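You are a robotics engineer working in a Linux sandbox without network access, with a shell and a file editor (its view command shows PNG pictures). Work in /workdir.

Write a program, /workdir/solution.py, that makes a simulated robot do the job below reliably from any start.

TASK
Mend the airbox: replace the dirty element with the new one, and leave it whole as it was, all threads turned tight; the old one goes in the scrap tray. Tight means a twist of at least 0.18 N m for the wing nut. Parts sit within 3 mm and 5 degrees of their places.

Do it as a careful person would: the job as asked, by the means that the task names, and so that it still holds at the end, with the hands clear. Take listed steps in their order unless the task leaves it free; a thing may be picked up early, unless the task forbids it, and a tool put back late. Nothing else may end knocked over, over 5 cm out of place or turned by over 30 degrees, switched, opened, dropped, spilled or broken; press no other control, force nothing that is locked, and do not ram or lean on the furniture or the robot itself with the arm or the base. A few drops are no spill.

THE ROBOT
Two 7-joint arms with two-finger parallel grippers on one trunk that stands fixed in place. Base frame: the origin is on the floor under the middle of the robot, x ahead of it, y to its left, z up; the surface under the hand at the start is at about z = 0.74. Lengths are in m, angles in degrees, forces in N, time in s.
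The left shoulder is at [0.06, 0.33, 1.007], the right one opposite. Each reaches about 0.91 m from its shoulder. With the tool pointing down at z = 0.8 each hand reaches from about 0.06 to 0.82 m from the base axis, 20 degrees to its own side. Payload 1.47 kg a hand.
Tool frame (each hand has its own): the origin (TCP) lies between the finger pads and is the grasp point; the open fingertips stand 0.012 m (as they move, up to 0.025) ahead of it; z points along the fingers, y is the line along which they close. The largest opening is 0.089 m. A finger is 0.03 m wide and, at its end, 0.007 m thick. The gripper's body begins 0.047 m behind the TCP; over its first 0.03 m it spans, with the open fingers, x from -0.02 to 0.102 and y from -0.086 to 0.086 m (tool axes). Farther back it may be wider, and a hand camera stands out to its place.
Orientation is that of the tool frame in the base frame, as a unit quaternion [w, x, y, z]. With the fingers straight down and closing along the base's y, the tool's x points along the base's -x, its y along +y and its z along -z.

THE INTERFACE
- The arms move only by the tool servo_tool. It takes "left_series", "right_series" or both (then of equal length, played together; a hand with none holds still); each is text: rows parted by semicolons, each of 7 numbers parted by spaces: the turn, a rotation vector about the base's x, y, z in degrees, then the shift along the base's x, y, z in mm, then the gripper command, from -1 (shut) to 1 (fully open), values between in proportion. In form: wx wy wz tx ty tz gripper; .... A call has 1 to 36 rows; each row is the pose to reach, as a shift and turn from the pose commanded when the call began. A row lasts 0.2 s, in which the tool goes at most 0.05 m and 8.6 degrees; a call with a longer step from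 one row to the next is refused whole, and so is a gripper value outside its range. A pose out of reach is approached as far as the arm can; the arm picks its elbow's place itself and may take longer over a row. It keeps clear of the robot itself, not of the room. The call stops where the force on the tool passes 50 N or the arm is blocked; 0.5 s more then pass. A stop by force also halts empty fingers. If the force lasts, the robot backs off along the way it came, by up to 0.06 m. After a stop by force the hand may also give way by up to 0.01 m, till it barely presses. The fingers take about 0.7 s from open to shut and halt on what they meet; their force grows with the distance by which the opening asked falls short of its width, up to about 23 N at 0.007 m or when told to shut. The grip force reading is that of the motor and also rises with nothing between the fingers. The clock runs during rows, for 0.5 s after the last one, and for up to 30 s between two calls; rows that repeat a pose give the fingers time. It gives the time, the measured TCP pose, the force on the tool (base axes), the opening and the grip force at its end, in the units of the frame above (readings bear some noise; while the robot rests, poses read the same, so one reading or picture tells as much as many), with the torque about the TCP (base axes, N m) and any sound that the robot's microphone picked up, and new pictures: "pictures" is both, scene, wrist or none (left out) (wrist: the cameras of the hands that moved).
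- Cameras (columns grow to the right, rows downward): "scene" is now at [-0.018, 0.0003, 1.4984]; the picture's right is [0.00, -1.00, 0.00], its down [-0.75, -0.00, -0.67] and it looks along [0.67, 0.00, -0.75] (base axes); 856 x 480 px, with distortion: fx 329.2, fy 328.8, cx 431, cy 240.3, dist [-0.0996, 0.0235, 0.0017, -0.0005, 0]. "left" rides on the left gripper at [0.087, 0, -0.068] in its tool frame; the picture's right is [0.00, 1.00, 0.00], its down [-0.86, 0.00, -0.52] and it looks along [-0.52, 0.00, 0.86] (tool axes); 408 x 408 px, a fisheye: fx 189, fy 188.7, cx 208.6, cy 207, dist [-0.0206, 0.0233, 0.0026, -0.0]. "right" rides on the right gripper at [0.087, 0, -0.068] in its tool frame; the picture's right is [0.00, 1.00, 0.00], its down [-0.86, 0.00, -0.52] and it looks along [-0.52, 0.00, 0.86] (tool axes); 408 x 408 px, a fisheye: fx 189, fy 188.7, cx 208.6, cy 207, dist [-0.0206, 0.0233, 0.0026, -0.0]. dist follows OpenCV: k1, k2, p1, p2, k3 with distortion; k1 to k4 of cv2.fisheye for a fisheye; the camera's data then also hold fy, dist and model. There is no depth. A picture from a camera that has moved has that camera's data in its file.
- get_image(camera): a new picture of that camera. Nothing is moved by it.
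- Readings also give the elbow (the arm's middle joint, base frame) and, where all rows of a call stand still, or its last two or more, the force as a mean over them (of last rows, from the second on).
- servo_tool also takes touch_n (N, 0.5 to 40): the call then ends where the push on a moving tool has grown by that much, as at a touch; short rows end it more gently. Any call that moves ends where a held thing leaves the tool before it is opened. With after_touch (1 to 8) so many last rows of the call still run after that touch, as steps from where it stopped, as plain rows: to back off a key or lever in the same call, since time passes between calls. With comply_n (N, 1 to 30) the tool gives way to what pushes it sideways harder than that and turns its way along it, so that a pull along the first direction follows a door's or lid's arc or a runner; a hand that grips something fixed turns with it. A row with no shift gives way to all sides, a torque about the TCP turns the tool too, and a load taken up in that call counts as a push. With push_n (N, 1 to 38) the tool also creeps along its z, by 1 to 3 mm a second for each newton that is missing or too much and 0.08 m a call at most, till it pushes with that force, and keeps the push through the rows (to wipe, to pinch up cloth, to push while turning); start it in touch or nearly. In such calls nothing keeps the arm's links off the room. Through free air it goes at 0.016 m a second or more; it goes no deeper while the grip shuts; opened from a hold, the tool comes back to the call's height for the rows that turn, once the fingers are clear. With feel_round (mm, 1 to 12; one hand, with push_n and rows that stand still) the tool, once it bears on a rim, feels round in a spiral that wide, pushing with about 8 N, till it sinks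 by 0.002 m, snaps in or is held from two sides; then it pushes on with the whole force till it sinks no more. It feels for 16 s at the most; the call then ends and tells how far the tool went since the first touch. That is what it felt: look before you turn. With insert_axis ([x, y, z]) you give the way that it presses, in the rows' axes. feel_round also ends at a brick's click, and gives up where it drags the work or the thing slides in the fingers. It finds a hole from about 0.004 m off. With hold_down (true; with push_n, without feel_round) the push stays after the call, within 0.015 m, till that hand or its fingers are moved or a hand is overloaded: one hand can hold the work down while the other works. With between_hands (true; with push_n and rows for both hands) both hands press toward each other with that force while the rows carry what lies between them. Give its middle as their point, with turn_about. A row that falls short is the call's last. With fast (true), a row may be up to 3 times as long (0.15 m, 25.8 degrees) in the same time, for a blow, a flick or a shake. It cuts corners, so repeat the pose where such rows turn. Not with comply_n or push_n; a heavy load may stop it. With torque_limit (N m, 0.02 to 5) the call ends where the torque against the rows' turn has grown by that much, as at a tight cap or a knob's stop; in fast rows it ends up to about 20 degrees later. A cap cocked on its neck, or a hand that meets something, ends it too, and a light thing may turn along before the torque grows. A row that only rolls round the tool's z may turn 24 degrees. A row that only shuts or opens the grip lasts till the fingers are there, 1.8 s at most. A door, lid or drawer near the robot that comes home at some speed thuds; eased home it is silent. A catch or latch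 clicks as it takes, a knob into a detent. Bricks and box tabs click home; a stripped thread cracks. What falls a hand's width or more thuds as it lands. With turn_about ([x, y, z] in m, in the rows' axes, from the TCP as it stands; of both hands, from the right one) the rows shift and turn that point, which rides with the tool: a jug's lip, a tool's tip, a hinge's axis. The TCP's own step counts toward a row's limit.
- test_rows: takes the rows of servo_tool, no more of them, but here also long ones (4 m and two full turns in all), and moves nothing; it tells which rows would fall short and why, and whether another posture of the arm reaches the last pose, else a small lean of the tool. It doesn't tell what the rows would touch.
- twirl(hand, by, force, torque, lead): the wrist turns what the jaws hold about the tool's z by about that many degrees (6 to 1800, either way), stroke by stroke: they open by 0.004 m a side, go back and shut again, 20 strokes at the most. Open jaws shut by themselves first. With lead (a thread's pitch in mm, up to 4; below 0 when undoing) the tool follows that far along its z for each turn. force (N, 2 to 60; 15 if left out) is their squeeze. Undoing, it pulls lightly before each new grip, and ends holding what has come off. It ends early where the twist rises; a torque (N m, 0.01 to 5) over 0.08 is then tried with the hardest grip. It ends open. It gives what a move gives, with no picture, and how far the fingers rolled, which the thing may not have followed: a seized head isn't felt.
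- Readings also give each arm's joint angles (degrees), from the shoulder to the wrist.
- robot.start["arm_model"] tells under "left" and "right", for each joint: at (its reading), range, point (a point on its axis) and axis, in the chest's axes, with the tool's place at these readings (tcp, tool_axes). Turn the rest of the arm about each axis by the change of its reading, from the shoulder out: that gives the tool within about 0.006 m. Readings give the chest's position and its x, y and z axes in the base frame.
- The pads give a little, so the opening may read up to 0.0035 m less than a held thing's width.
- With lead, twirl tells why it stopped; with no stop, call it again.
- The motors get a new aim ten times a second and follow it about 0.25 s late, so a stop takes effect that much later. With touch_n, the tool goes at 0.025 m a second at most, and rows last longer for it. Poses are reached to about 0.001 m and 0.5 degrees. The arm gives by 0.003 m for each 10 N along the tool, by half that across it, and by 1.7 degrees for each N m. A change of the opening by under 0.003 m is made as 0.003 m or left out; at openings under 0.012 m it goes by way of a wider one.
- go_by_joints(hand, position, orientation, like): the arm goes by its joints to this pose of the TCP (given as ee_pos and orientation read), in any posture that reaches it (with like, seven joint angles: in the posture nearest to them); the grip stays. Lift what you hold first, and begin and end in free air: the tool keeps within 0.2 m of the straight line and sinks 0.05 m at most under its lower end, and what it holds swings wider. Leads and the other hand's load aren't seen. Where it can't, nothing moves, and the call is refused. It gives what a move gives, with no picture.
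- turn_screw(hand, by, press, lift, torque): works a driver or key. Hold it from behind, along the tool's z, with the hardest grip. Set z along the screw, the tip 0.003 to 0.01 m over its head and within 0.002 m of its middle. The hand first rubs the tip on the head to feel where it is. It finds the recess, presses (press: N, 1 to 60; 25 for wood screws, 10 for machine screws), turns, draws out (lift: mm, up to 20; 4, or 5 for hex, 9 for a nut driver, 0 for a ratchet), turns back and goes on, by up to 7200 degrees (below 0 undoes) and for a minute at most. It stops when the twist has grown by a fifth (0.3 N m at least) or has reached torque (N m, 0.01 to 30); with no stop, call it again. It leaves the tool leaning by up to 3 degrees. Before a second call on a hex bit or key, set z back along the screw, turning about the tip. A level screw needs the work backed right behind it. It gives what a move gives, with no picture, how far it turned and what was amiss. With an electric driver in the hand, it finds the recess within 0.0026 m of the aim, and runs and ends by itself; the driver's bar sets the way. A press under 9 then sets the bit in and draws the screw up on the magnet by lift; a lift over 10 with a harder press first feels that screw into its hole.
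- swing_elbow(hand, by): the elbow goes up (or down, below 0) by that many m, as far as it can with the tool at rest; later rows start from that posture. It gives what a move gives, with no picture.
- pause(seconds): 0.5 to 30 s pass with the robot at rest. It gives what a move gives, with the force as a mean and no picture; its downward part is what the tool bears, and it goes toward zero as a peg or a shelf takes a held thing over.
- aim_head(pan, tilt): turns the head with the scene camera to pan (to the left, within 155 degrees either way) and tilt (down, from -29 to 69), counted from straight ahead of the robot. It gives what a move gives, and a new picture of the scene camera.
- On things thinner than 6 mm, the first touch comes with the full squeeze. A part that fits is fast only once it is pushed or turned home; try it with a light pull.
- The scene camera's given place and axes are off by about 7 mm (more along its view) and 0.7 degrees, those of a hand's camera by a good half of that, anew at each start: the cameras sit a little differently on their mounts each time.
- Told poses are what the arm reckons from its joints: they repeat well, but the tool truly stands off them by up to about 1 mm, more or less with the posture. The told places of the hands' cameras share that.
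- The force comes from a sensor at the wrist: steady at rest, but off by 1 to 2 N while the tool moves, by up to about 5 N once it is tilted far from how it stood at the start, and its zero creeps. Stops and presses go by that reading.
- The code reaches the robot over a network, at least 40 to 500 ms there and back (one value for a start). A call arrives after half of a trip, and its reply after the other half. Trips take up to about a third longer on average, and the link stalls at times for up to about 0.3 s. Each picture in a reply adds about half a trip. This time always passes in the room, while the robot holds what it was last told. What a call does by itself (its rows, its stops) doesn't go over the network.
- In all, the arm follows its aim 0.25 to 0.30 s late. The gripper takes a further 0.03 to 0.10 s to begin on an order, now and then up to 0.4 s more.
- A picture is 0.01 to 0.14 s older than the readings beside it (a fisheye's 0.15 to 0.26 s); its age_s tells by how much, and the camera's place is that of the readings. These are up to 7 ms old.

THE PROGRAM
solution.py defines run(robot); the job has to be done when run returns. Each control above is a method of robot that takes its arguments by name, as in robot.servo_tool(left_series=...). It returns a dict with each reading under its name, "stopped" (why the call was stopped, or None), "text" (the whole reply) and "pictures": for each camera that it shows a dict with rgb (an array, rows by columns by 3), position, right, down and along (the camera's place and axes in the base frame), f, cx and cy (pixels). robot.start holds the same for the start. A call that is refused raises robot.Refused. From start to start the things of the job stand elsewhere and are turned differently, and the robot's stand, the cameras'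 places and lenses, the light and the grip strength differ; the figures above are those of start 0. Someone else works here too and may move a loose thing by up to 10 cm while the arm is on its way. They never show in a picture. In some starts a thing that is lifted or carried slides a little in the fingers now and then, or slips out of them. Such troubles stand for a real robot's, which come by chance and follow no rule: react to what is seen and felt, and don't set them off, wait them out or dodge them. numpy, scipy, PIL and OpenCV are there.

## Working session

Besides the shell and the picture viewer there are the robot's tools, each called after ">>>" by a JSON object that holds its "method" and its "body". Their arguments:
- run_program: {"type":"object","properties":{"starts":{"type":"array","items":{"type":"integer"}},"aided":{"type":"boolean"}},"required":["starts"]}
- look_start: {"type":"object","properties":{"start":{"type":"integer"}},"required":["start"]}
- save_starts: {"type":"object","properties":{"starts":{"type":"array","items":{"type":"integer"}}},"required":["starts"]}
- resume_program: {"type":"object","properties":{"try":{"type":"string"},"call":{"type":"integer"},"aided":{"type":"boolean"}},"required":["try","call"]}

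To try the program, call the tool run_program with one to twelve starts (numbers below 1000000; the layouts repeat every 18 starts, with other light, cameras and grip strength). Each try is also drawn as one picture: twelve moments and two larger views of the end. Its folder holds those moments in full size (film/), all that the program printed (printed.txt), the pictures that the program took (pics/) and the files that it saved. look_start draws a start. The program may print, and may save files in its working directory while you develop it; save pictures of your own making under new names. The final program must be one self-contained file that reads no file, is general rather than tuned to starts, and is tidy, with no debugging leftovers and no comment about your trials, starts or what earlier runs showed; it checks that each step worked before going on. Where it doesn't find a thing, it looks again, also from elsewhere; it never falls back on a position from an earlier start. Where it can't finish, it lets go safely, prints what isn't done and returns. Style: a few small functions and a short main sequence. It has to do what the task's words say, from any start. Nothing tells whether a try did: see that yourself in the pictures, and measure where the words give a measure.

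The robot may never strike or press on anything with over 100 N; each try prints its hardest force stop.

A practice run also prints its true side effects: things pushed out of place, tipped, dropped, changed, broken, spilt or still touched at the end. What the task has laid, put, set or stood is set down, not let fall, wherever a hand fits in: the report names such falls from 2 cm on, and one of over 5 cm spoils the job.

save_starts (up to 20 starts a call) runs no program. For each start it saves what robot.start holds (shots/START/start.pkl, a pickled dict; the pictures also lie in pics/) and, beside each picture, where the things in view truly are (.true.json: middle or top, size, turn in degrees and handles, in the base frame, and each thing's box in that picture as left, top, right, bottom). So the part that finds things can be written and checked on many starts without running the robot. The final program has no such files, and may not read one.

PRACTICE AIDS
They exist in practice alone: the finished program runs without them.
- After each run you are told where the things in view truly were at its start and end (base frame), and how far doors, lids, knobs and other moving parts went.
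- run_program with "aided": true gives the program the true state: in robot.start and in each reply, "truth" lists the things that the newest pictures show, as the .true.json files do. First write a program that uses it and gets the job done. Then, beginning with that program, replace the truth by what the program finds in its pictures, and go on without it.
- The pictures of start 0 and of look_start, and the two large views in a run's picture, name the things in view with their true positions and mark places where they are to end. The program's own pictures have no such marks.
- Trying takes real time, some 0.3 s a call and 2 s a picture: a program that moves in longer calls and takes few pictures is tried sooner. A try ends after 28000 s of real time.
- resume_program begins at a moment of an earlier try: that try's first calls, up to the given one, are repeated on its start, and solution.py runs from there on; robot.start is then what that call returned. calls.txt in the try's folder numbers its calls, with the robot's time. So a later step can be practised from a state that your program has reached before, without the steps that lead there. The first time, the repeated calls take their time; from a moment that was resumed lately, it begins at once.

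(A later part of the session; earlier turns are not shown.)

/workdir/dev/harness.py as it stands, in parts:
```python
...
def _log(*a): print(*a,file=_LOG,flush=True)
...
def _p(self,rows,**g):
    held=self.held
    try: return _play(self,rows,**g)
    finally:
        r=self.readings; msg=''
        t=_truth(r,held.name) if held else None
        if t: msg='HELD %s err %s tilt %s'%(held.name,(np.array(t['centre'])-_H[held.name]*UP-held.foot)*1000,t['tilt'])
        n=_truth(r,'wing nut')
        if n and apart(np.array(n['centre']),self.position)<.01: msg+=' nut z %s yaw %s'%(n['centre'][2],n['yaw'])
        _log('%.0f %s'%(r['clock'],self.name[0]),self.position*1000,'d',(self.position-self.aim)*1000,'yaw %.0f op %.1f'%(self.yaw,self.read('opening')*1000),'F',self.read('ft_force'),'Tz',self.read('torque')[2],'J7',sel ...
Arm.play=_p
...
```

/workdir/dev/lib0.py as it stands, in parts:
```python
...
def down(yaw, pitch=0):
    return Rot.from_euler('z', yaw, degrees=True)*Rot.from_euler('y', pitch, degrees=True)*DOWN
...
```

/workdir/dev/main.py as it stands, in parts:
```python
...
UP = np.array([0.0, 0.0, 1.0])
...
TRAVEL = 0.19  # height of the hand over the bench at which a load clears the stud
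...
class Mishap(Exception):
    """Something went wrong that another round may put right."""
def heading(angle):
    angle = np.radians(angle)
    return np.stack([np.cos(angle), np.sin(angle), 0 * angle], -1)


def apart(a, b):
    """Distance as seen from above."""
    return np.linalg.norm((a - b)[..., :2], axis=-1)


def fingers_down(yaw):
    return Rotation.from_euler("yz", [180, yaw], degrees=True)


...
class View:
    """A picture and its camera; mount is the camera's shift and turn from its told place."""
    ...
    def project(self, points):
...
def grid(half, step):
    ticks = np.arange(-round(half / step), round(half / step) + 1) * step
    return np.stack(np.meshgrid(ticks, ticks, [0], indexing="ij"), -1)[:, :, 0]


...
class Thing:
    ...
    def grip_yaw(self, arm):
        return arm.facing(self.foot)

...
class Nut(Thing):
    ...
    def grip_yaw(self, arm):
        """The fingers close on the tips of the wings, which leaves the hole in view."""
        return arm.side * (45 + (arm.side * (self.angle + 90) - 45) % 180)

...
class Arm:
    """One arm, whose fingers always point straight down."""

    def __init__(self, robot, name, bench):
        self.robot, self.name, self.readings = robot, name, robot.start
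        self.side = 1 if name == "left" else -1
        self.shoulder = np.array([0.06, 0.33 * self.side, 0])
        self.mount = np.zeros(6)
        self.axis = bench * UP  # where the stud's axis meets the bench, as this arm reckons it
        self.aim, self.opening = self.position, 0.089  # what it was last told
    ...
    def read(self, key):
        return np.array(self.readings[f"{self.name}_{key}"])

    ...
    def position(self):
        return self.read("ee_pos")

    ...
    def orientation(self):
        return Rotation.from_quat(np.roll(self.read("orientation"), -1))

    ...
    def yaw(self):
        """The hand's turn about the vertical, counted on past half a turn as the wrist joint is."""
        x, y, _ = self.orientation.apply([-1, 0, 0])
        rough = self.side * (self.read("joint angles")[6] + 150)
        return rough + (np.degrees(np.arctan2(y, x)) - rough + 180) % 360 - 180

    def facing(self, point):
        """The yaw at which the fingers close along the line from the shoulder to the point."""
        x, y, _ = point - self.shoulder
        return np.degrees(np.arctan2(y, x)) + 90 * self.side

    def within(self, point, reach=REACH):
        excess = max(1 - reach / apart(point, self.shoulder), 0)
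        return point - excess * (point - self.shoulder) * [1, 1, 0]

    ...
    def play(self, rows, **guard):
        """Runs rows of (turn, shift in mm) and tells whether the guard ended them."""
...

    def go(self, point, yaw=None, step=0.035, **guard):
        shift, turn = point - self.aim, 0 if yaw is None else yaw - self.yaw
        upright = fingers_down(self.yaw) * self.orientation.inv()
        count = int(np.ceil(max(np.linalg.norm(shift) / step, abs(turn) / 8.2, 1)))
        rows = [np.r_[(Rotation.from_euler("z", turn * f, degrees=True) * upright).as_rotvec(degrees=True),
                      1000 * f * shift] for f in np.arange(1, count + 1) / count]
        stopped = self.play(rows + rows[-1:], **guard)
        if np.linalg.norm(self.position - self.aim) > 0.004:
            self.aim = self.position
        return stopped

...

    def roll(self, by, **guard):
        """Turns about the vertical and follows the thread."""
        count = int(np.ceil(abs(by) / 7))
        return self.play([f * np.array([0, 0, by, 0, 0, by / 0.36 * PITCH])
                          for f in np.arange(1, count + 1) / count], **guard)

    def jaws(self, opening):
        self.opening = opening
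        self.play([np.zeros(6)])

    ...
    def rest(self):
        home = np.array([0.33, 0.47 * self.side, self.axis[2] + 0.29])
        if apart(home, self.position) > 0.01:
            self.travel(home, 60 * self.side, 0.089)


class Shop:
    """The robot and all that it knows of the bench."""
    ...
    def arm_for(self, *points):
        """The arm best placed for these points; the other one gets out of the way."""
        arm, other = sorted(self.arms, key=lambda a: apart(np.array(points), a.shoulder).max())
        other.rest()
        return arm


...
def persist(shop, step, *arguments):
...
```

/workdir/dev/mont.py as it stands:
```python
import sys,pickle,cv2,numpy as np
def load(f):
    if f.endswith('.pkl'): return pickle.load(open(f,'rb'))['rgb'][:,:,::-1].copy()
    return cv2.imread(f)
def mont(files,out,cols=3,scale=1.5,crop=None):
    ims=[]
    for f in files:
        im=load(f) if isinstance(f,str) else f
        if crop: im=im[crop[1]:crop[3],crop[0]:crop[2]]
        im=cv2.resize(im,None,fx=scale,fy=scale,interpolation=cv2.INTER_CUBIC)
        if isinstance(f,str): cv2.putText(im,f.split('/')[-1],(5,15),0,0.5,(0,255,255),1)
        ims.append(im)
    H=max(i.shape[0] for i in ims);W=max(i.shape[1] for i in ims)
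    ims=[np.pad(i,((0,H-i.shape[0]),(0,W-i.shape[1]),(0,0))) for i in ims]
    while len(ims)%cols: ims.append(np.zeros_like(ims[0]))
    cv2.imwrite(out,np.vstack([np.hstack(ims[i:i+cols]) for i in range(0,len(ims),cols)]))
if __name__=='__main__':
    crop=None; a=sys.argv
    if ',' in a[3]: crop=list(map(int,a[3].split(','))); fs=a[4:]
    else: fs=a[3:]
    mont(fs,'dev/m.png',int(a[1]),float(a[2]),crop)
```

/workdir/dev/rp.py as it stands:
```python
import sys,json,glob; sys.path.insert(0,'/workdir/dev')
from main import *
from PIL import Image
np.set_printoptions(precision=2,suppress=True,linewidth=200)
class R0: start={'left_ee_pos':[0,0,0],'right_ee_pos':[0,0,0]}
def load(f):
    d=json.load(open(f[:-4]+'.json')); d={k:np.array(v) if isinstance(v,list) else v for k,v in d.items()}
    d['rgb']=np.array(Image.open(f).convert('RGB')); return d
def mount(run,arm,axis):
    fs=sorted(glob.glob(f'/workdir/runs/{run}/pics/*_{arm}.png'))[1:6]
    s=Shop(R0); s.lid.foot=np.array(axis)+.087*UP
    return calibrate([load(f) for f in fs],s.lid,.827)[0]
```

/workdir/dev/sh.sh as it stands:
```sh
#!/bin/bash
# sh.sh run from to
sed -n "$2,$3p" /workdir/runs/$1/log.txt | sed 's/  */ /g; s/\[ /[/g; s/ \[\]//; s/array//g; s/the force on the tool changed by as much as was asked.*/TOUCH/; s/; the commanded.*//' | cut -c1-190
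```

View /workdir/dev/m.png

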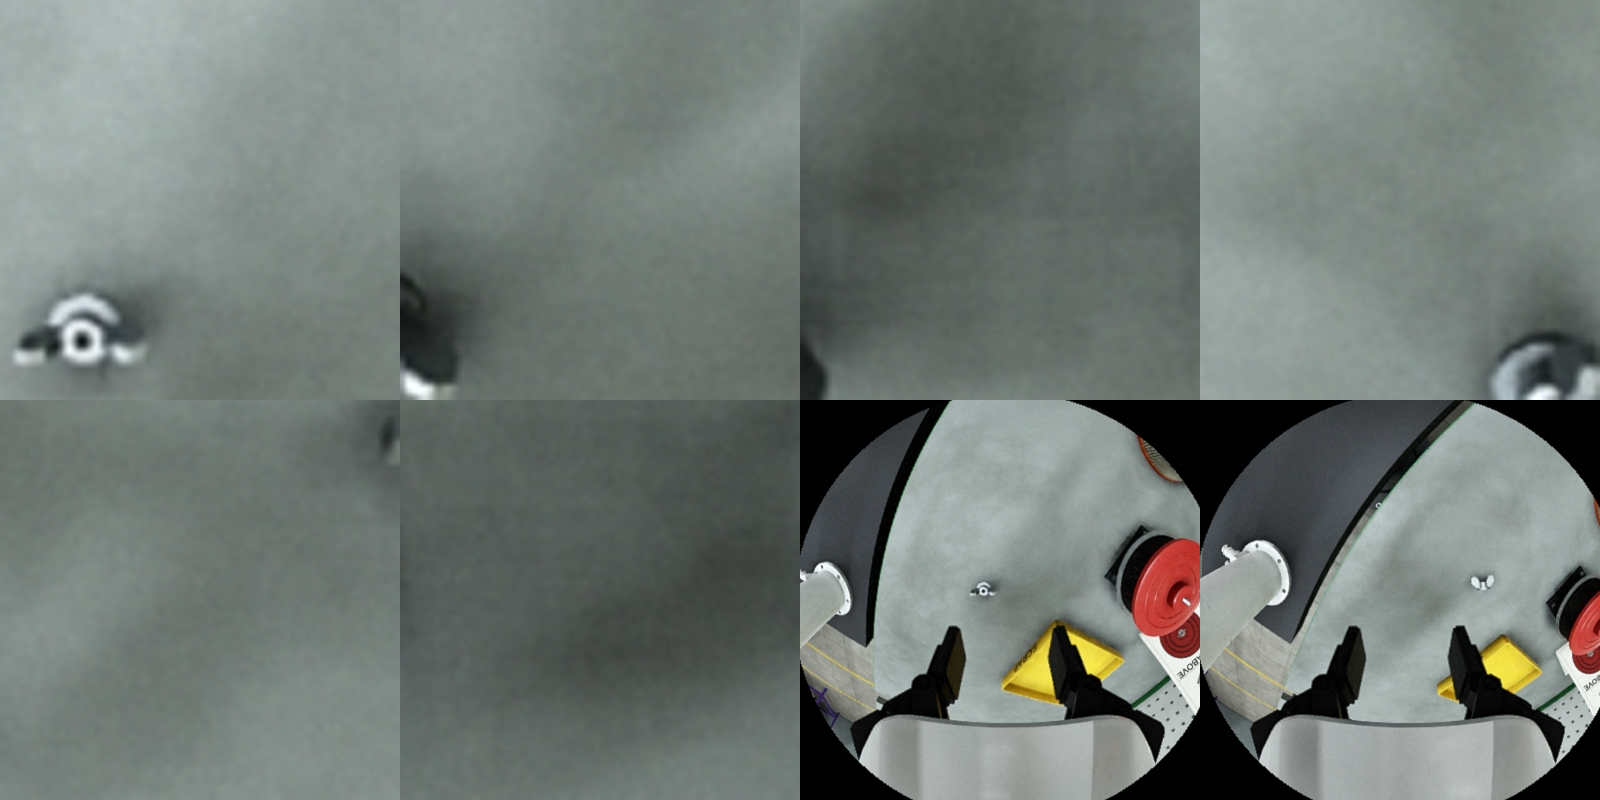

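```bash
cd /workdir; python3 - <<'E'
s=open('dev/main.py').read()
def rep(a,b,n=1):
    global s
    assert s.count(a)==n,(a,s.count(a))
    s=s.replace(a,b)
rep('''def fingers_down(yaw):
    return Rotation.from_euler("yz", [180, yaw], degrees=True)''','''def fingers_down(yaw, lean=0):
    """The hand's orientation; a lean swings the fingers toward the camera's side."""
    return Rotation.from_euler("yz", [180 + lean, yaw], degrees=True)''')
rep('''    """One arm, whose fingers always point straight down."""''','''    """One arm, and what it holds."""''')
rep('''        x, y, _ = self.orientation.apply([-1, 0, 0])
        rough = self.side * (self.read("joint angles")[6] + 150)
        return rough + (np.degrees(np.arctan2(y, x)) - rough + 180) % 360 - 180''','''        x, y, _ = self.orientation.apply([0, 1, 0])
        rough = self.side * (self.read("joint angles")[6] + 150)
        return rough + (np.degrees(np.arctan2(-x, y)) - rough + 180) % 360 - 180''')
a=s.index("    def go(self");b=s.index("    def roll(self")
s=s[:a]+'''    def go(self, point, yaw=None, lean=0, step=0.035, **guard):
        shift, turn = point - self.aim, 0 if yaw is None else yaw - self.yaw
        tip = (fingers_down(self.yaw, lean) * self.orientation.inv()).as_rotvec()
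        count = int(np.ceil(max(np.linalg.norm(shift) / step, np.linalg.norm([turn, *np.degrees(tip)]) / 8.2, 1)))
        rows = [np.r_[(Rotation.from_euler("z", turn * f, degrees=True) * Rotation.from_rotvec(tip * f))
                      .as_rotvec(degrees=True), 1000 * f * shift] for f in np.arange(1, count + 1) / count]
        stopped = self.play(rows + rows[-1:], **guard)
        if np.linalg.norm(self.position - self.aim) > 0.01:
            self.aim = self.position
            raise Mishap(f"the {self.name} hand fell short")
        return stopped

    def tuck(self):
        """Brings the elbow up if it has strayed sideways, where it could meet a wall."""
        if abs((self.read("elbow") - self.shoulder) @ heading(self.facing(self.position))) > 0.05:
            self.readings = self.robot.swing_elbow(hand=self.name, by=0.2)

    def rise(self, level=0):
        level = max(level, self.axis[2] + TRAVEL)
        if level > self.position[2] + 0.003:
            self.go(np.r_[self.aim[:2], level], step=0.02)
        self.tuck()

    def travel(self, point, yaw, opening=None):
        """Up, across and down to the point."""
        self.rise(point[2])
        self.opening = opening or self.opening
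        self.go(np.r_[point[:2], max(point[2], self.aim[2])], yaw, step=0.02 if self.held else 0.035)
        self.tuck()
        if point[2] < self.position[2] - 0.003:
            self.go(point, yaw, step=0.025)

'''+s[b:]
rep('''        home = np.array([0.33, 0.47 * self.side, self.axis[2] + 0.29])
        if apart(home, self.position) > 0.01:
            self.travel(home, 60 * self.side, 0.089)''','''        home = np.array([0.35, 0.38 * self.side, self.axis[2] + 0.36])
        if apart(home, self.position) > 0.01:
            self.travel(np.r_[self.aim[:2], self.axis[2] + 0.29], self.facing(self.aim), 0.089)
            self.go(home, self.facing(home))
            self.tuck()''')
open('dev/main.py','w').write(s)
h=open('dev/harness.py').read()
h=h.replace("'J7',self.read('joint angles')[6],","'J7',self.read('joint angles')[6],'ey %.0f'%(1000*self.read('elbow')[1]),")
h+='''_tuck=Arm.tuck
def _tk(self):
    e=self.read('elbow'); r=self.readings; _tuck(self)
    if r is not self.readings: _log('  TUCK',self.name,e*1000,self.read('elbow')*1000,(self.position-self.aim)*1000)
Arm.tuck=_tk
'''
open('dev/harness.py','w').write(h)
E
cat > dev/e5.py <<'E'

import pickle
def run(robot):
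    shop=Shop(robot); L,A=shop.arms
    A.opening=0.059; P=[]
    def tr(tag=''):
        r=robot.get_image(camera='right'); p=dict(r['pictures']['right']); p['truth']=r.get('truth'); p['tag']=tag; P.append(p)
        t=[t for t in r['truth'] if t['name']=='wing nut']; t=t[0] if t else None
        print(tag,A.position*1000,'yaw %.0f'%A.yaw,'op %.1f'%(A.read('opening')*1000),A.read('ft_force'),A.read('joint angles').round(),A.read('elbow')*1000,t and (t['centre'],t['yaw'],t['tilt']))
        return t
    try:
        A.rise(); t=tr('start'); c=np.array(t['centre']); nut=shop.nut; nut.angle=t['yaw']; y=nut.grip_yaw(A)
        A.travel(np.r_[c[:2],.768],y); A.jaws(0); tr('grip')
        spot=np.array([.38,-.02,.74])
        def setdown(lean):
            A.travel(spot+.19*UP,-90); A.go(spot+.1*UP,-90,lean); tr('leaned')
            A.go(spot+.045*UP,-90,lean); print(A.go(spot+.005*UP,-90,lean,step=.003,touch_n=3)); tr('touch')
            A.jaws(.059); tr('open'); A.go(A.aim+.08*UP,-90,lean); A.rise(); return tr('after')
        t=setdown(75); c=np.array(t['centre'])*[1,1,0]+.74*UP
        for h,y in ((.19,-60),(.19,-150),(.19,-240),(.073,-270),(.073,-180),(.073,-90),(.035,-90)):
            A.go(c+h*UP,y); tr('lying')
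    finally: pickle.dump(P,open('data.pkl','wb'))
E
cat dev/main.py dev/harness.py dev/e5.py > solution.py
```

```text
(no output)
```

>>> {"method": "resume_program", "body": {"try": "014_start16", "call": 103, "aided": true}}

```text
start 16: the program ran to its end; ended at 312 s after 34 calls; force stops 0; side effects: none; picture: runs/020_start16/film.png
truly, at the start (base frame, m): new element middle [0.483, 0.215, 0.764], turned -33.0 degrees; airbox lid middle [0.575, 0.0, 0.839], turned -90.0 degrees; wing nut middle [0.575, 0.0, 0.861], turned -90.0 degrees; dirty element middle [0.575, 0.0, 0.808], turned -90.0 degrees; scrap tray top [0.595, -0.26, 0.744], turned -90.0 degrees; scrap tray middle [0.595, -0.26, 0.755], turned -90.0 degrees; leaflet middle [0.811, 0.098, 0.873], turned -95.0 degrees
truly, at the end (base frame, m): new element middle [0.483, 0.215, 0.764], turned -33.0 degrees; airbox lid middle [0.575, 0.0, 0.839], turned -90.0 degrees; wing nut middle [0.382, 0.011, 0.75], turned -173.0 degrees; dirty element middle [0.575, 0.0, 0.808], turned -90.0 degrees; scrap tray middle [0.595, -0.26, 0.755], turned -90.0 degrees; leaflet middle [0.811, 0.098, 0.873], turned -95.0 degrees
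start [ 364.2 -169.8  929.9] yaw -150 op 20.8 [ 0.   0.1 -0.1] [ 49. -23. -20. 145.  -9.  58.   5.] [  27.  -393.9 1296.2] ([0.364, -0.172, 0.75], -149.0, 0)
grip [ 364.4 -172.2  767.3] yaw -59 op 37.5 [0.  0.3 0.1] [ 58.   2. -30. 155.   3.  23. -96.] [ 112.1 -298.  1297.8] ([0.364, -0.172, 0.751], -149.0, 0)
leaned [380.9 -20.5 839.2] yaw -90 op 37.5 [0.6 1.6 0.9] [  55.   20.  -38.  147.  106.   82. -159.] [ 166.8 -234.9 1267.9] ([0.381, -0.004, 0.836], 180.0, 75)
True
touch [380.7 -20.9 772.5] yaw -90 op 37.5 [0.6 1.7 1.2] [  50.   35.  -32.  142.  112.   89. -167.] [ 213.1 -192.2 1221.8] ([0.381, -0.004, 0.769], -180.0, 75)
open [380.7 -20.9 772.5] yaw -90 op 58.7 [0.7 1.7 1.3] [  50.   35.  -32.  142.  112.   89. -167.] [ 213.1 -192.2 1221.8] ([0.382, 0.011, 0.75], -173.0, 0)
after [380.2 -19.8 929.5] yaw -90 op 58.7 [-0.1  0.3  0.1] [ 57.  -2. -13. 126.  -1.  56. -45.] [  91.1 -302.8 1301.8] ([0.382, 0.011, 0.75], -173.0, 0)
lying [381.4  11.7 929.9] yaw -60 op 58.7 [-0.4  0.   0.1] [ 58.   2. -11. 120.   0.  57. -74.] [ 102.1 -280.9 1297.9] ([0.382, 0.011, 0.75], -173.0, 0)
lying [381.7  11.5 929.7] yaw -150 op 58.7 [-0.4  0.1  0. ] [ 57.   2. -10. 121.   1.  57.  17.] [ 102.1 -282.1 1297.8] ([0.382, 0.011, 0.75], -173.0, 0)
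lying [381.2  11.9 929.7] yaw -240 op 58.7 [0.1 0.2 0. ] [ 56.   2. -10. 121.   0.  57. 106.] [ 101.9 -283.  1298. ] ([0.382, 0.011, 0.75], -173.0, 0)
lying [381.8  11.1 812. ] yaw -270 op 58.7 [-0.2 -0.1  0. ] [ 57.  14. -10. 128.   3.  39. 134.] [ 133.9 -233.9 1279.1] ([0.382, 0.011, 0.75], -173.0, 0)
lying [381.6  11.6 812.3] yaw -180 op 58.7 [-0.1  0.3  0.1] [ 44.  14.   2. 128.  -0.  39.  47.] [ 144.9 -243.8 1279. ] ([0.382, 0.011, 0.75], -173.0, 0)
lying [381.9  11.8 812.5] yaw -90 op 58.7 [-0.2  0.   0. ] [ 32.  14.  14. 128.  -6.  38. -39.] [ 154.  -255.1 1278.9] ([0.382, 0.011, 0.75], -173.0, 0)
lying [381.1  11.6 774. ] yaw -90 op 58.7 [-0.2 -0.2 -0.2] [ 35.  19.  11. 129.  -6.  33. -39.] [ 171.8 -238.9 1266.9] ([0.382, 0.011, 0.75], -173.0, 0)
```

```bash
cd /workdir; dev/sh.sh 020_start16 1 16 | cut -c1-220; grep -o 'left hand).*\|right hand).*' runs/020_start16/log.txt
```

```text
 TUCK right [42. -416.2 1291. ] [27. -393.9 1296.2] [-0.1 -0.2 -0.1]
268 r [364.4 -172.7 930.1] d [0.4 -0.7 0.1] yaw -59 op 58.7 F [0. 0.2 0.1] Tz 0.0 J7 -79.6 ey -424 nut z 0.75 yaw -149.0 
 TUCK right [43.1 -424. 1289.2] [32.1 -407. 1292.8] [0.4 -0.7 -0.1]
271 r [364.4 -172.1 767.1] d [0.4 -0.1 -0.9] yaw -59 op 58.7 F [0. 0.3 -0.1] Tz 0.01 J7 -96.4 ey -297 nut z 0.75 yaw -149.0 
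273 r [364.4 -172.2 767.3] d [0.4 -0.2 -0.7] yaw -59 op 37.5 F [0. 0.3 0.1] Tz 0.01 J7 -96.3 ey -298 nut z 0.751 yaw -149.0 
276 r [364.1 -172.4 929.8] d [0.1 -0.4 -0.2] yaw -59 op 37.5 F [-0.1 0.1 -0.2] Tz 0.0 J7 -84.2 ey -404 nut z 0.913 yaw -149.0 
 TUCK right [30.1 -404. 1294.1] [30.1 -404. 1294.1] [0.1 -0.4 -0.4]
279 r [379.7 -20. 929.2] d [-0.3 -0. -0.8] yaw -90 op 37.5 F [-0.2 0.2 -0.1] Tz 0.0 J7 -45.7 ey -302 nut z 0.912 yaw -179.0 
282 r [380.9 -20.5 839.2] d [0.9 -0.5 -0.8] yaw -90 op 37.5 F [0.6 1.6 0.9] Tz -0.03 J7 -159.2 ey -235 
283 r [380.2 -21. 784. ] d [0.2 -1. -1. ] yaw -90 op 37.5 F [0.6 1.8 1.2] Tz -0.03 J7 -165.5 ey -198 
285 r [380.7 -20.9 772.5] d [0. 0. 0.] yaw -90 op 37.5 F [0.6 1.7 1.2] Tz -0.05 J7 -166.6 ey -192 ['touch_n'] 6 (right hand): TOUCH
287 r [380.7 -20.9 772.5] d [0. 0. 0.] yaw -90 op 58.7 F [0.7 1.7 1.3] Tz -0.04 J7 -166.6 ey -192 
289 r [380. -20.9 851.7] d [-0.7 0. -0.8] yaw -90 op 58.7 F [0.6 1.7 1.1] Tz -0.04 J7 -158.1 ey -251 
292 r [380.2 -19.8 929.5] d [-0.5 1.1 -0.5] yaw -90 op 58.7 F [-0.1 0.3 0.1] Tz 0.0 J7 -45.3 ey -303 
294 r [381.4 11.7 929.9] d [-0.6 0.7 -0.1] yaw -60 op 58.7 F [-0.4 0. 0.1] Tz 0.01 J7 -73.6 ey -281 nut z 0.75 yaw -173.0 
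298 r [381.7 11.5 929.7] d [-0.3 0.5 -0.3] yaw -150 op 58.7 F [-0.4 0.1 0. ] Tz 0.0 J7 16.7 ey -282 nut z 0.75 yaw -173.0 
right hand): the force on the tool changed by as much as was asked; the commanded  
```

View /workdir/runs/020_start16/film.png

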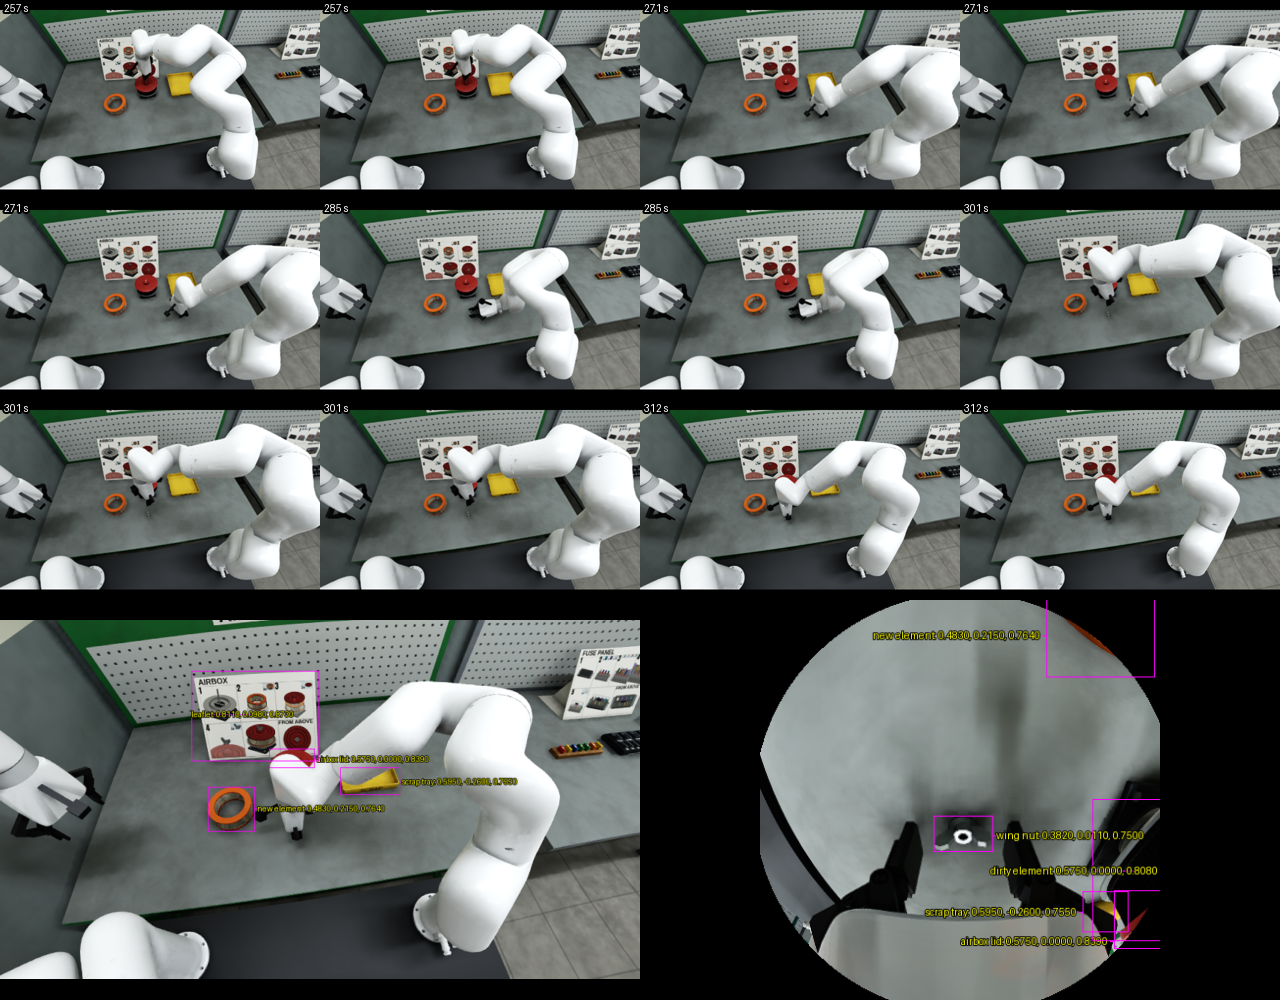

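```bash
cd /workdir; cat > dev/e5.py <<'E'

import pickle
def run(robot):
    shop=Shop(robot); L,A=shop.arms
    A.opening=0.059; P=[]
    def tr(tag='',show=True):
        r=robot.get_image(camera='right'); p=dict(r['pictures']['right']); p['truth']=r.get('truth'); p['tag']=tag; P.append(p)
        t=[t for t in r['truth'] if t['name']=='wing nut']; t=t[0] if t else None
        if show: print(tag,A.position*1000,'yaw %.0f'%A.yaw,'op %.1f'%(A.read('opening')*1000),A.read('ft_force'),A.read('joint angles')[4:].round(),t and (t['centre'],t['yaw'],t['tilt']))
        return t
    spot=np.array([.38,-.02,.74]); Y=-105
    def setdown(lean,low=.005):
        A.travel(spot+.19*UP,Y); A.go(spot+.1*UP,Y,lean); tr('leaned')
        A.go(spot+max(.045,low)*UP,Y,lean); A.go(spot+low*UP,Y,lean,step=.003,touch_n=3); tr('touch')
        A.jaws(.059); A.go(A.aim+.08*UP,Y,lean); A.rise(); return tr('after')
    try:
        A.rise(); t=tr('start')
        for lean in (66,72):
            c=np.array(t['centre']); nut=shop.nut; nut.angle=t['yaw']; y=nut.grip_yaw(A)
            A.travel(np.r_[c[:2],.768],y); A.jaws(0); tr('grip')
            t=setdown(lean)
            if t['tilt']>60: break
        c=np.array(t['centre'])*[1,1,0]+.74*UP
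        if t['tilt']>60:
          for h,y in ((.19,-60),(.19,-150),(.19,-240),(.073,-270),(.073,-180),(.073,-90),(.035,-90)):
            A.go(c+h*UP,y); tr('lying',False)
    finally: pickle.dump(P,open('data.pkl','wb'))
E
cat dev/main.py dev/harness.py dev/e5.py > solution.py
```

```text
(no output)
```

>>> {"method": "resume_program", "body": {"try": "014_start16", "call": 103, "aided": true}}

```text
start 16: the program crashed; ended at 279 s after 10 calls; force stops 0; side effects: none; picture: runs/021_start16/film.png
truly, at the start (base frame, m): new element middle [0.483, 0.215, 0.764], turned -33.0 degrees; airbox lid middle [0.575, 0.0, 0.839], turned -90.0 degrees; wing nut middle [0.575, 0.0, 0.861], turned -90.0 degrees; dirty element middle [0.575, 0.0, 0.808], turned -90.0 degrees; scrap tray top [0.595, -0.26, 0.744], turned -90.0 degrees; scrap tray middle [0.595, -0.26, 0.755], turned -90.0 degrees; leaflet middle [0.811, 0.098, 0.873], turned -95.0 degrees
truly, at the end (base frame, m): new element middle [0.483, 0.215, 0.764], turned -33.0 degrees; airbox lid middle [0.575, 0.0, 0.839], turned -90.0 degrees; wing nut middle [0.47, 0.099, 0.751], turned -86.0 degrees; dirty element middle [0.575, 0.0, 0.808], turned -90.0 degrees; scrap tray top [0.595, -0.26, 0.744], turned -90.0 degrees; scrap tray middle [0.595, -0.26, 0.755], turned -90.0 degrees
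start [ 364.2 -169.8  929.9] yaw -150 op 20.8 [ 0.   0.1 -0.1] [-9. 58.  5.] ([0.364, -0.172, 0.75], -149.0, 0)
grip [ 364.3 -172.1  767.8] yaw -59 op 37.5 [-0.2  0.3  0.1] [  2.  23. -95.] ([0.365, -0.171, 0.751], -149.0, 0)
Traceback (most recent call last):
  File "solution.py", line 823, in run
    t=setdown(lean)
  File "solution.py", line 815, in setdown
    A.travel(spot+.19*UP,Y); A.go(spot+.1*UP,Y,lean); tr('leaned')
    ~~~~~~~~^^^^^^^^^^^^^^^
  File "solution.py", line 375, in travel
    self.go(np.r_[point[:2], max(point[2], self.aim[2])], yaw, step=0.02 if self.held else 0.035)
    ~~~~~~~^^^^^^^^^^^^^^^^^^^^^^^^^^^^^^^^^^^^^^^^^^^^^^^^^^^^^^^^^^^^^^^^^^^^^^^^^^^^^^^^^^^^^^
  File "solution.py", line 354, in go
    stopped = self.play(rows + rows[-1:], **guard)
  File "solution.py", line 765, in _p
    try: return _play(self,rows,**g)
                ~~~~~^^^^^^^^^^^^^^^
  File "solution.py", line 345, in play
    raise Mishap(stopped)
<run_path>.Mishap: stopped in row 7 (right hand): the held thing left the tool; the commanded pose is now the measured one
```

```bash
cd /workdir; for s in 13 15; do n=$(grep -n 'STEP fasten' runs/014_start$s/log.txt | cut -d: -f1); dev/sh.sh 014_start$s $((n-2)) $((n+4)) | cut -c1-120; grep 'STEP remove_nut' runs/014_start$s/log.txt | sed 's/np.float64//g'; done; grep -n ' 4[2-5][0-9]\.' runs/014_start13/calls.txt | tr '\n' ' '; echo; grep -n ' 3[7-9][0-9]\.\| 40[0-9]\.' runs/014_start15/calls.txt | tr '\n' ' '
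```

```text
439 l [575.5 49.7 930. ] d [0.4 -0.7 -0.4] yaw 61 op 59.7 F [0.1 0.5 0.3] Tz 0.0 J7 -63.4 
 SEE lid True reach 0.16 q 0.88 0.98 [575.3 50.8 826.7] lean 0.1 ang 0 ('err', ([0.3, 1.8, -0.3]), -89.0, 0)
STEP fasten_nut [([574.6, 50.2, 740.3]), ([575.6, 49.9, 740.3])] [334.6 172.6 740.3]
442 l [334.6 172. 930.5] d [0. -0.6 0.2] yaw 60 op 59.7 F [-0.1 0.2 0.4] Tz 0.01 J7 -53.6 nut z 0.75 yaw -30.0 
 SEE wing nut False reach 0.003 q -2.20 [334.6 172.6 740.3] lean 0.0 ang 150 ('err', ([-0.4, -0.4, 0.8]), -30.0, 0)
 SEE wing nut False reach 0.07 q 0.22 [334.6 172.6 740.3] lean 0.0 ang 150 ('err', ([-0.4, -0.4, 0.8]), -30.0, 0)
 SEE wing nut True reach 0.16 q 0.62 [335.9 174.1 740.3] lean 0.0 ang 150 ('err', ([0.9, 1.1, 0.8]), -30.0, 0)
STEP remove_nut [array([575.2,  50.5, 740.3]), array([575.6,  49.9, 740.3])] [[(0.00046), (0.00026), (-0.00308), (0.00547), (-0.00369), (-0.0018)], [(0.00181), (-0.00409), (0.00351), (0.00342), (-0.00566), (-0.0005)]] [575.2  50.5 851.3]
386 r [575.2 -48.4 930.5] d [-0.2 1.1 -0.5] yaw -61 op 58.8 F [-0.4 0.5 0.6] Tz 0.01 J7 -100.1 
 SEE lid True reach 0.16 q 0.89 1.00 [575.4 -49.7 828. ] lean 0.6 ang 0 ('err', ([0.4, -0.7, 1. ]), -98.0, 0)
STEP fasten_nut [([575.8, -50.7, 740.6]), ([574.9, -49.7, 740.6])] [323. -145.6 740.6]
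389 r [322.7 -145. 930.7] d [-0.3 0.6 0.1] yaw -55 op 58.8 F [-0.2 0.6 0.5] Tz 0.0 J7 -77.2 nut z 0.75 yaw -150.0 
 SEE wing nut False reach 0.003 q -5.93 [323. -145.6 740.6] lean 0.0 ang 30 ('err', ([-1. , -0.6, 1.1]), -150.0, 0)
 SEE wing nut False reach 0.07 q 0.00 [323. -145.6 740.6] lean 0.0 ang 30 ('err', ([-1. , -0.6, 1.1]), -150.0, 0)
 SEE wing nut True reach 0.16 q 0.41 [323.4 -145.3 740.6] lean 0.0 ang 30 ('err', ([-0.6, -0.3, 1.1]), -150.0, 0)
STEP remove_nut [array([575.8, -50.7, 740.6]), array([575.1, -50.5, 740.6])] [[(0.0007), (0.00045), (0.00296), (-0.00591), (-0.00349), (-0.00129)], [(0.00116), (-0.00142), (0.00751), (-0.00098), (-0.00775), (-0.00022)]] [575.1 -50.5 851.6]
177:177 420.1 s servo_tool 178:178 420.6 s get_image 179:179 422.9 s servo_tool 180:180 423.3 s get_image 181:181 426.1 s servo_tool 182:182 428.5 s servo_tool 183:183 430.0 s servo_tool 184:184 430.4 s get_image 185:185 434.1 s servo_tool 186:186 435.5 s servo_tool 187:187 437.5 s servo_tool 188:188 438.9 s servo_tool 189:189 439.3 s get_image 190:190 442.3 s servo_tool 191:191 442.6 s get_image 192:192 444.3 s servo_tool 193:193 446.5 s servo_tool 194:194 446.8 s get_image 195:195 450.1 s servo_tool 196:196 450.5 s get_image 197:197 452.8 s servo_tool 198:198 453.2 s get_image 199:199 456.3 s servo_tool 
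177:177 370.6 s servo_tool 178:178 370.7 s get_image 179:179 372.1 s servo_tool 180:180 372.2 s get_image 181:181 374.8 s servo_tool 182:182 377.1 s servo_tool 183:183 378.4 s servo_tool 184:184 378.6 s get_image 185:185 382.0 s servo_tool 186:186 383.1 s servo_tool 187:187 384.8 s servo_tool 188:188 385.9 s servo_tool 189:189 386.1 s get_image 190:190 388.7 s servo_tool 191:191 388.8 s get_image 192:192 390.2 s servo_tool 193:193 392.1 s servo_tool 194:194 392.3 s get_image 195:195 395.3 s servo_tool 196:196 395.5 s get_image 197:197 397.5 s servo_tool 198:198 397.7 s get_image 199:199 400.5 s servo_tool 200:200 402.9 s servo_tool 201:201 404.0 s servo_tool 202:202 407.0 s servo_tool 
```

```bash
cd /workdir; cat > dev/e5.py <<'E'

import pickle
def run(robot):
    shop=Shop(robot); A=min(shop.arms,key=lambda a:a.position[2])
    A.opening=0.059; P=[]; S=A.side
    def tr(tag='',show=True):
        r=robot.get_image(camera=A.name); p=dict(r['pictures'][A.name]); p['truth']=r.get('truth'); p['tag']=tag; p['arm']=A.name; P.append(p)
        t=[t for t in r['truth'] if t['name']=='wing nut']; t=t[0] if t else None
        if show: print(tag,A.position*1000,'yaw %.0f'%A.yaw,'op %.1f'%(A.read('opening')*1000),A.read('ft_force'),A.read('joint angles')[4:].round(),t and (t['centre'],t['yaw'],t['tilt']))
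        return t
    spot=np.array([.38,.05*S,.74]); Y=105*S
    def setdown(lean,low=.005):
        A.travel(spot+.19*UP,Y); A.go(spot+.1*UP,Y,lean); tr('leaned')
        A.go(spot+max(.045,low)*UP,Y,lean); A.go(spot+low*UP,Y,lean,step=.003,touch_n=3); tr('touch')
        A.jaws(.059); A.go(A.aim+.08*UP,Y,lean); A.rise(); return tr('after')
    try:
        A.rise(); t=tr('start')
        for lean in (66,72):
            c=np.array(t['centre']); nut=shop.nut; nut.angle=t['yaw']; y=nut.grip_yaw(A)
            A.travel(np.r_[c[:2],.768],y); A.jaws(0); tr('grip')
            t=setdown(lean)
            if t['tilt']>60: break
        c=np.array(t['centre'])*[1,1,0]+.74*UP
        if t['tilt']>60:
          for h,y in ((.19,60),(.19,150),(.19,240),(.073,270),(.073,180),(.073,90),(.035,90)):
            A.go(c+h*UP,y*S); tr('lying',False)
    finally: pickle.dump(P,open('data.pkl','wb'))
E
cat dev/main.py dev/harness.py dev/e5.py > solution.py
```

```text
(no output)
```

>>> {"method": "resume_program", "body": {"try": "014_start13", "call": 190, "aided": true}}

```text
start 13: the program ran to its end; ended at 494 s after 31 calls; force stops 0; side effects: none; picture: runs/022_start13/film.png
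truly, at the start (base frame, m): new element middle [0.532, 0.268, 0.764], turned 39.0 degrees; airbox lid middle [0.575, 0.05, 0.839], turned -90.0 degrees; wing nut middle [0.575, 0.05, 0.861], turned -90.0 degrees; dirty element middle [0.575, 0.05, 0.808], turned -90.0 degrees; scrap tray top [0.595, -0.21, 0.744], turned -90.0 degrees; scrap tray middle [0.595, -0.21, 0.755], turned -90.0 degrees
truly, at the end (base frame, m): new element middle [0.574, 0.049, 0.808], turned 18.0 degrees; airbox lid middle [0.575, 0.049, 0.839], turned -89.0 degrees; wing nut middle [0.38, 0.049, 0.746], turned 15.0 degrees; dirty element middle [0.594, -0.209, 0.768], turned -114.0 degrees; scrap tray top [0.595, -0.21, 0.744], turned -90.0 degrees; scrap tray middle [0.595, -0.21, 0.755], turned -90.0 degrees; leaflet middle [0.827, 0.058, 0.873], turned -85.0 degrees
start [334.4 171.8 930.4] yaw 60 op 59.7 [-0.5  0.2  0.4] [ -7.  59. -84.] ([0.335, 0.173, 0.75], -30.0, 0)
grip [335.3 173.3 768.1] yaw 60 op 37.6 [0.2 0.4 0.5] [ -3.  22. -89.] ([0.335, 0.173, 0.751], -30.0, 0)
leaned [380.3  50.6 839.9] yaw 105 op 37.6 [-0.2  0.1 -0.1] [ 116.   57. -158.] ([0.384, 0.036, 0.832], 15.0, 66)
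touch [380.1  50.  764.9] yaw 105 op 37.6 [-0.2  0.1  0.8] [ 126.   72. -166.] ([0.384, 0.035, 0.757], 15.0, 66)
after [379.9  50.5 930.1] yaw 105 op 58.7 [-0.3  0.4 -0.1] [ -0.  56. -34.] ([0.38, 0.049, 0.746], 15.0, 116)
```

```bash
cd /workdir; python3 - <<'E'
import sys; sys.path.insert(0,'dev')
from rp import *; import pickle
from mont import mont
P=pickle.load(open('runs/022_start13/data.pkl','rb'))
m=np.array([(0.00046), (0.00026), (-0.00308), (0.00547), (-0.00369), (-0.0018)]); ims=[]
for p in P[4:]:
    v=View(p,m); g=grid(.04,.0002)+[.38,.049,.746]; u=v.project(g).astype(np.float32)
    ims.append(cv2.remap(p['rgb'][...,::-1].copy(),u[...,0],u[...,1],cv2.INTER_CUBIC)[::-1,::-1].copy())
mont(ims,'dev/m.png',4,1)
E
tail -3 runs/022_start13/calls.txt
cat > dev/e6.py <<'E'

import pickle
def run(robot):
    shop=Shop(robot); A=min(shop.arms,key=lambda a:a.position[2])
    A.opening=0.059; P=[]; S=A.side
    def tr(tag='',show=True):
        r=robot.get_image(camera=A.name); p=dict(r['pictures'][A.name]); p['truth']=r.get('truth'); p['tag']=tag; p['arm']=A.name; P.append(p)
        t=[t for t in r['truth'] if t['name']=='wing nut']; t=t[0] if t else None
        if show: print(tag,A.position*1000,'yaw %.0f'%A.yaw,'op %.1f'%(A.read('opening')*1000),A.read('ft_force'),A.read('joint angles')[4:].round(),t and (t['centre'],t['yaw'],t['tilt']))
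        return t
    spot=np.array([.38,.0*S,.74]); Y=90*S
    def setdown(lean,low=.005):
        A.travel(spot+.19*UP,Y); A.go(spot+.1*UP,Y,lean); tr('leaned')
        A.go(spot+max(.045,low)*UP,Y,lean); A.go(spot+low*UP,Y,lean,step=.003,touch_n=3); tr('touch')
        A.jaws(.059); A.go(A.aim+.08*UP,Y,lean); A.rise(); return tr('after')
    try:
        A.rise(); t=tr('start'); c=np.array(t['centre'])*[1,1,0]+.74*UP
        A.travel(c+.06*UP,285); tr('over')
        A.go(c+.015*UP,285,step=.003,touch_n=3); tr('touch')
        A.go(A.aim+.002*UP); A.jaws(0); tr('grip')
        t=setdown(70)
    finally: pickle.dump(P,open('data.pkl','wb'))
E
cat dev/main.py dev/harness.py dev/e6.py > solution.py
```

```text
219 492.0 s get_image
220 493.7 s servo_tool
221 494.0 s get_image
```

View /workdir/dev/m.png

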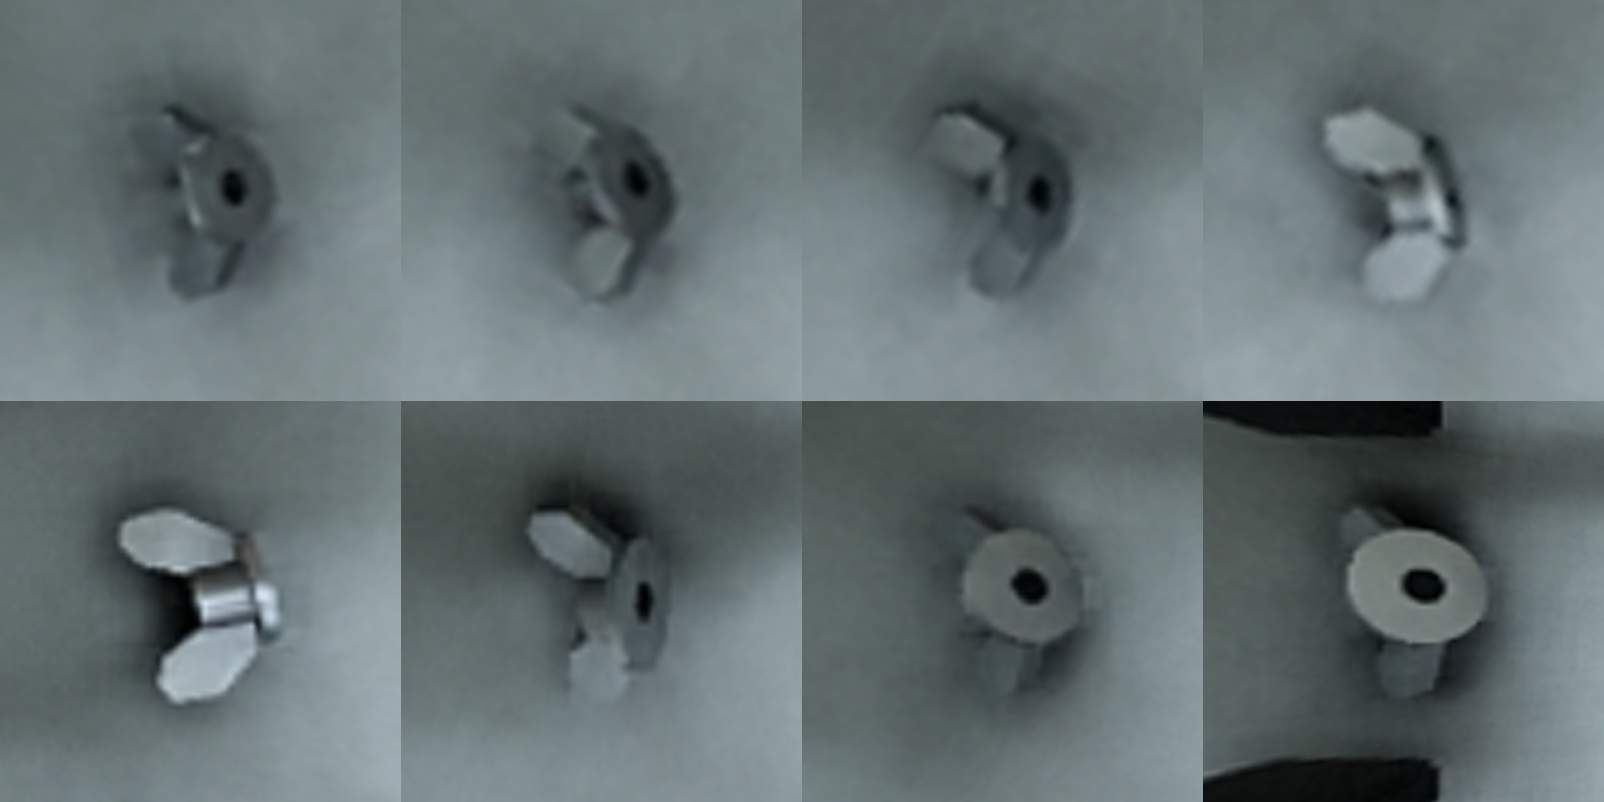

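>>> {"method": "resume_program", "body": {"try": "022_start13", "call": 221, "aided": true}}

```text
start 13: the program ran to its end; ended at 539 s after 21 calls; force stops 0; side effects: none; picture: runs/023_start13/film.png
truly, at the start (base frame, m): new element middle [0.532, 0.268, 0.764], turned 39.0 degrees; airbox lid middle [0.575, 0.05, 0.839], turned -90.0 degrees; wing nut middle [0.575, 0.05, 0.861], turned -90.0 degrees; dirty element middle [0.575, 0.05, 0.808], turned -90.0 degrees; scrap tray top [0.595, -0.21, 0.744], turned -90.0 degrees; scrap tray middle [0.595, -0.21, 0.755], turned -90.0 degrees
truly, at the end (base frame, m): new element middle [0.574, 0.049, 0.808], turned 18.0 degrees; airbox lid middle [0.575, 0.049, 0.839], turned -89.0 degrees; wing nut middle [0.376, -0.004, 0.75], turned -178.0 degrees; dirty element middle [0.594, -0.209, 0.768], turned -114.0 degrees; scrap tray top [0.595, -0.21, 0.744], turned -90.0 degrees; scrap tray middle [0.595, -0.21, 0.755], turned -90.0 degrees
start [380.   49.4 930.4] yaw 90 op 58.7 [-0.4  0.   0.2] [  2.  56. -51.] ([0.38, 0.049, 0.746], 15.0, 116)
over [379.6  48.8 799.9] yaw 285 op 58.7 [-0.1  0.2  0.1] [ -8.  34. 152.] ([0.38, 0.049, 0.746], 15.0, 116)
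touch [380.1  49.4 761.7] yaw 285 op 58.7 [-0.3  0.   1. ] [-14.  28. 156.] ([0.38, 0.049, 0.746], 15.0, 116)
grip [380.1  48.9 764.8] yaw 285 op 38.0 [-0.2  0.2  2.3] [-13.  28. 156.] ([0.38, 0.048, 0.747], 14.0, 115)
leaned [379.8   0.2 839.8] yaw 90 op 38.0 [-0.3 -0.1  0.2] [ 104.   62. -158.] ([0.379, -0.016, 0.832], -180.0, 45)
touch [379.1  -0.3 764.7] yaw 90 op 38.0 [-0.3 -0.5  0.6] [ 106.   63. -169.] ([0.378, -0.017, 0.757], 180.0, 45)
after [379.6  -0.2 930.1] yaw 90 op 59.3 [-0.3  0.1  0.4] [ -0.  57. -44.] ([0.376, -0.004, 0.75], -178.0, 0)
```

```bash
cd /workdir; cat > dev/e7.py <<'E'

import pickle
def run(robot):
    shop=Shop(robot); P=[]; rng=np.random.default_rng(int(abs(robot.start['left_ee_pos'][0])*1e6))
    persist(shop,survey); persist(shop,remove_nut)
    A=shop.arm_for(shop.airbox); S=A.side; nut=shop.nut; state={'wings':None}
    def tr(tag=''):
        r=robot.get_image(camera=A.name); p=dict(r['pictures'][A.name]); t=[t for t in r['truth'] if t['name']=='wing nut']; t=t[0] if t else None
        p.update(tag=tag,arm=A.name,mount=A.mount,axis=A.axis.copy(),nut=t,wings=state['wings'],tcp=A.position,yaw=A.yaw); P.append(p)
        return t
    def shoot(c,w):
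        for d in ([0,0,0],np.r_[rng.uniform(-.04,.1),rng.uniform(-.14,.14),0]):
            A.travel(A.within(c+d+.19*UP),A.facing(c+d),.059); tr('hover')
        A.travel(c+.12*UP,A.facing(c),.059)
        for k in (0,90,180):
            A.go(c+.12*UP,A.facing(c)+k*S); tr('mid')
        y=A.facing(c)+S*((S*(w+180-A.facing(c))+92)%360-92)
        A.travel(c+.073*UP,y); tr('pre'); A.go(c+.026*UP,y); t=tr('at'); print('  J7',A.read('joint angles')[6],'yaw',round(y),round(A.yaw),t)
        return y
    try:
        t=tr('up'); c=np.r_[t['centre'][:2],A.axis[2]]; nut.angle=t['yaw']
        A.travel(c+.028*UP,nut.grip_yaw(A),.059); A.jaws(0)
        spot=A.axis*[1,0,1]+[-.21,-.12*S if S>0 else 0,0]; Y=90*S
        A.travel(spot+.19*UP,Y); A.go(spot+.1*UP,Y,66); A.go(spot+.045*UP,Y,66); A.go(spot+.005*UP,Y,66,step=.003,touch_n=3)
        print('  leaned',A.position*1000,A.read('joint angles').round())
        A.jaws(.059); A.go(A.aim+.08*UP,Y,66); A.rise(); w=Y
        for i in range(4):
            t=tr('x'); c=np.r_[t['centre'][:2],A.axis[2]]
            if t['tilt']<60: print('upright',t); break
            w+=(t['yaw']+90-w+90)%180-90; state['wings']=w
            y=shoot(c,w); A.go(c+.025*UP,y); A.jaws(0)
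            if i==3: break
            c=A.within(A.axis+rng.uniform(.2,.27)*heading(180+rng.uniform(-15,45)),.62); y2=A.facing(c)+S*rng.uniform(-50,230)
            A.travel(c+.035*UP,y2); A.go(c+.015*UP,step=.003,touch_n=3); A.jaws(.059); A.rise(); w+=y2-y; state['wings']=None
    except Exception as e: print('EXC',repr(e))
    finally: pickle.dump(P,open('data.pkl','wb'))
E
cat dev/main.py dev/harness.py dev/e7.py > solution.py
```

```text
(no output)
```

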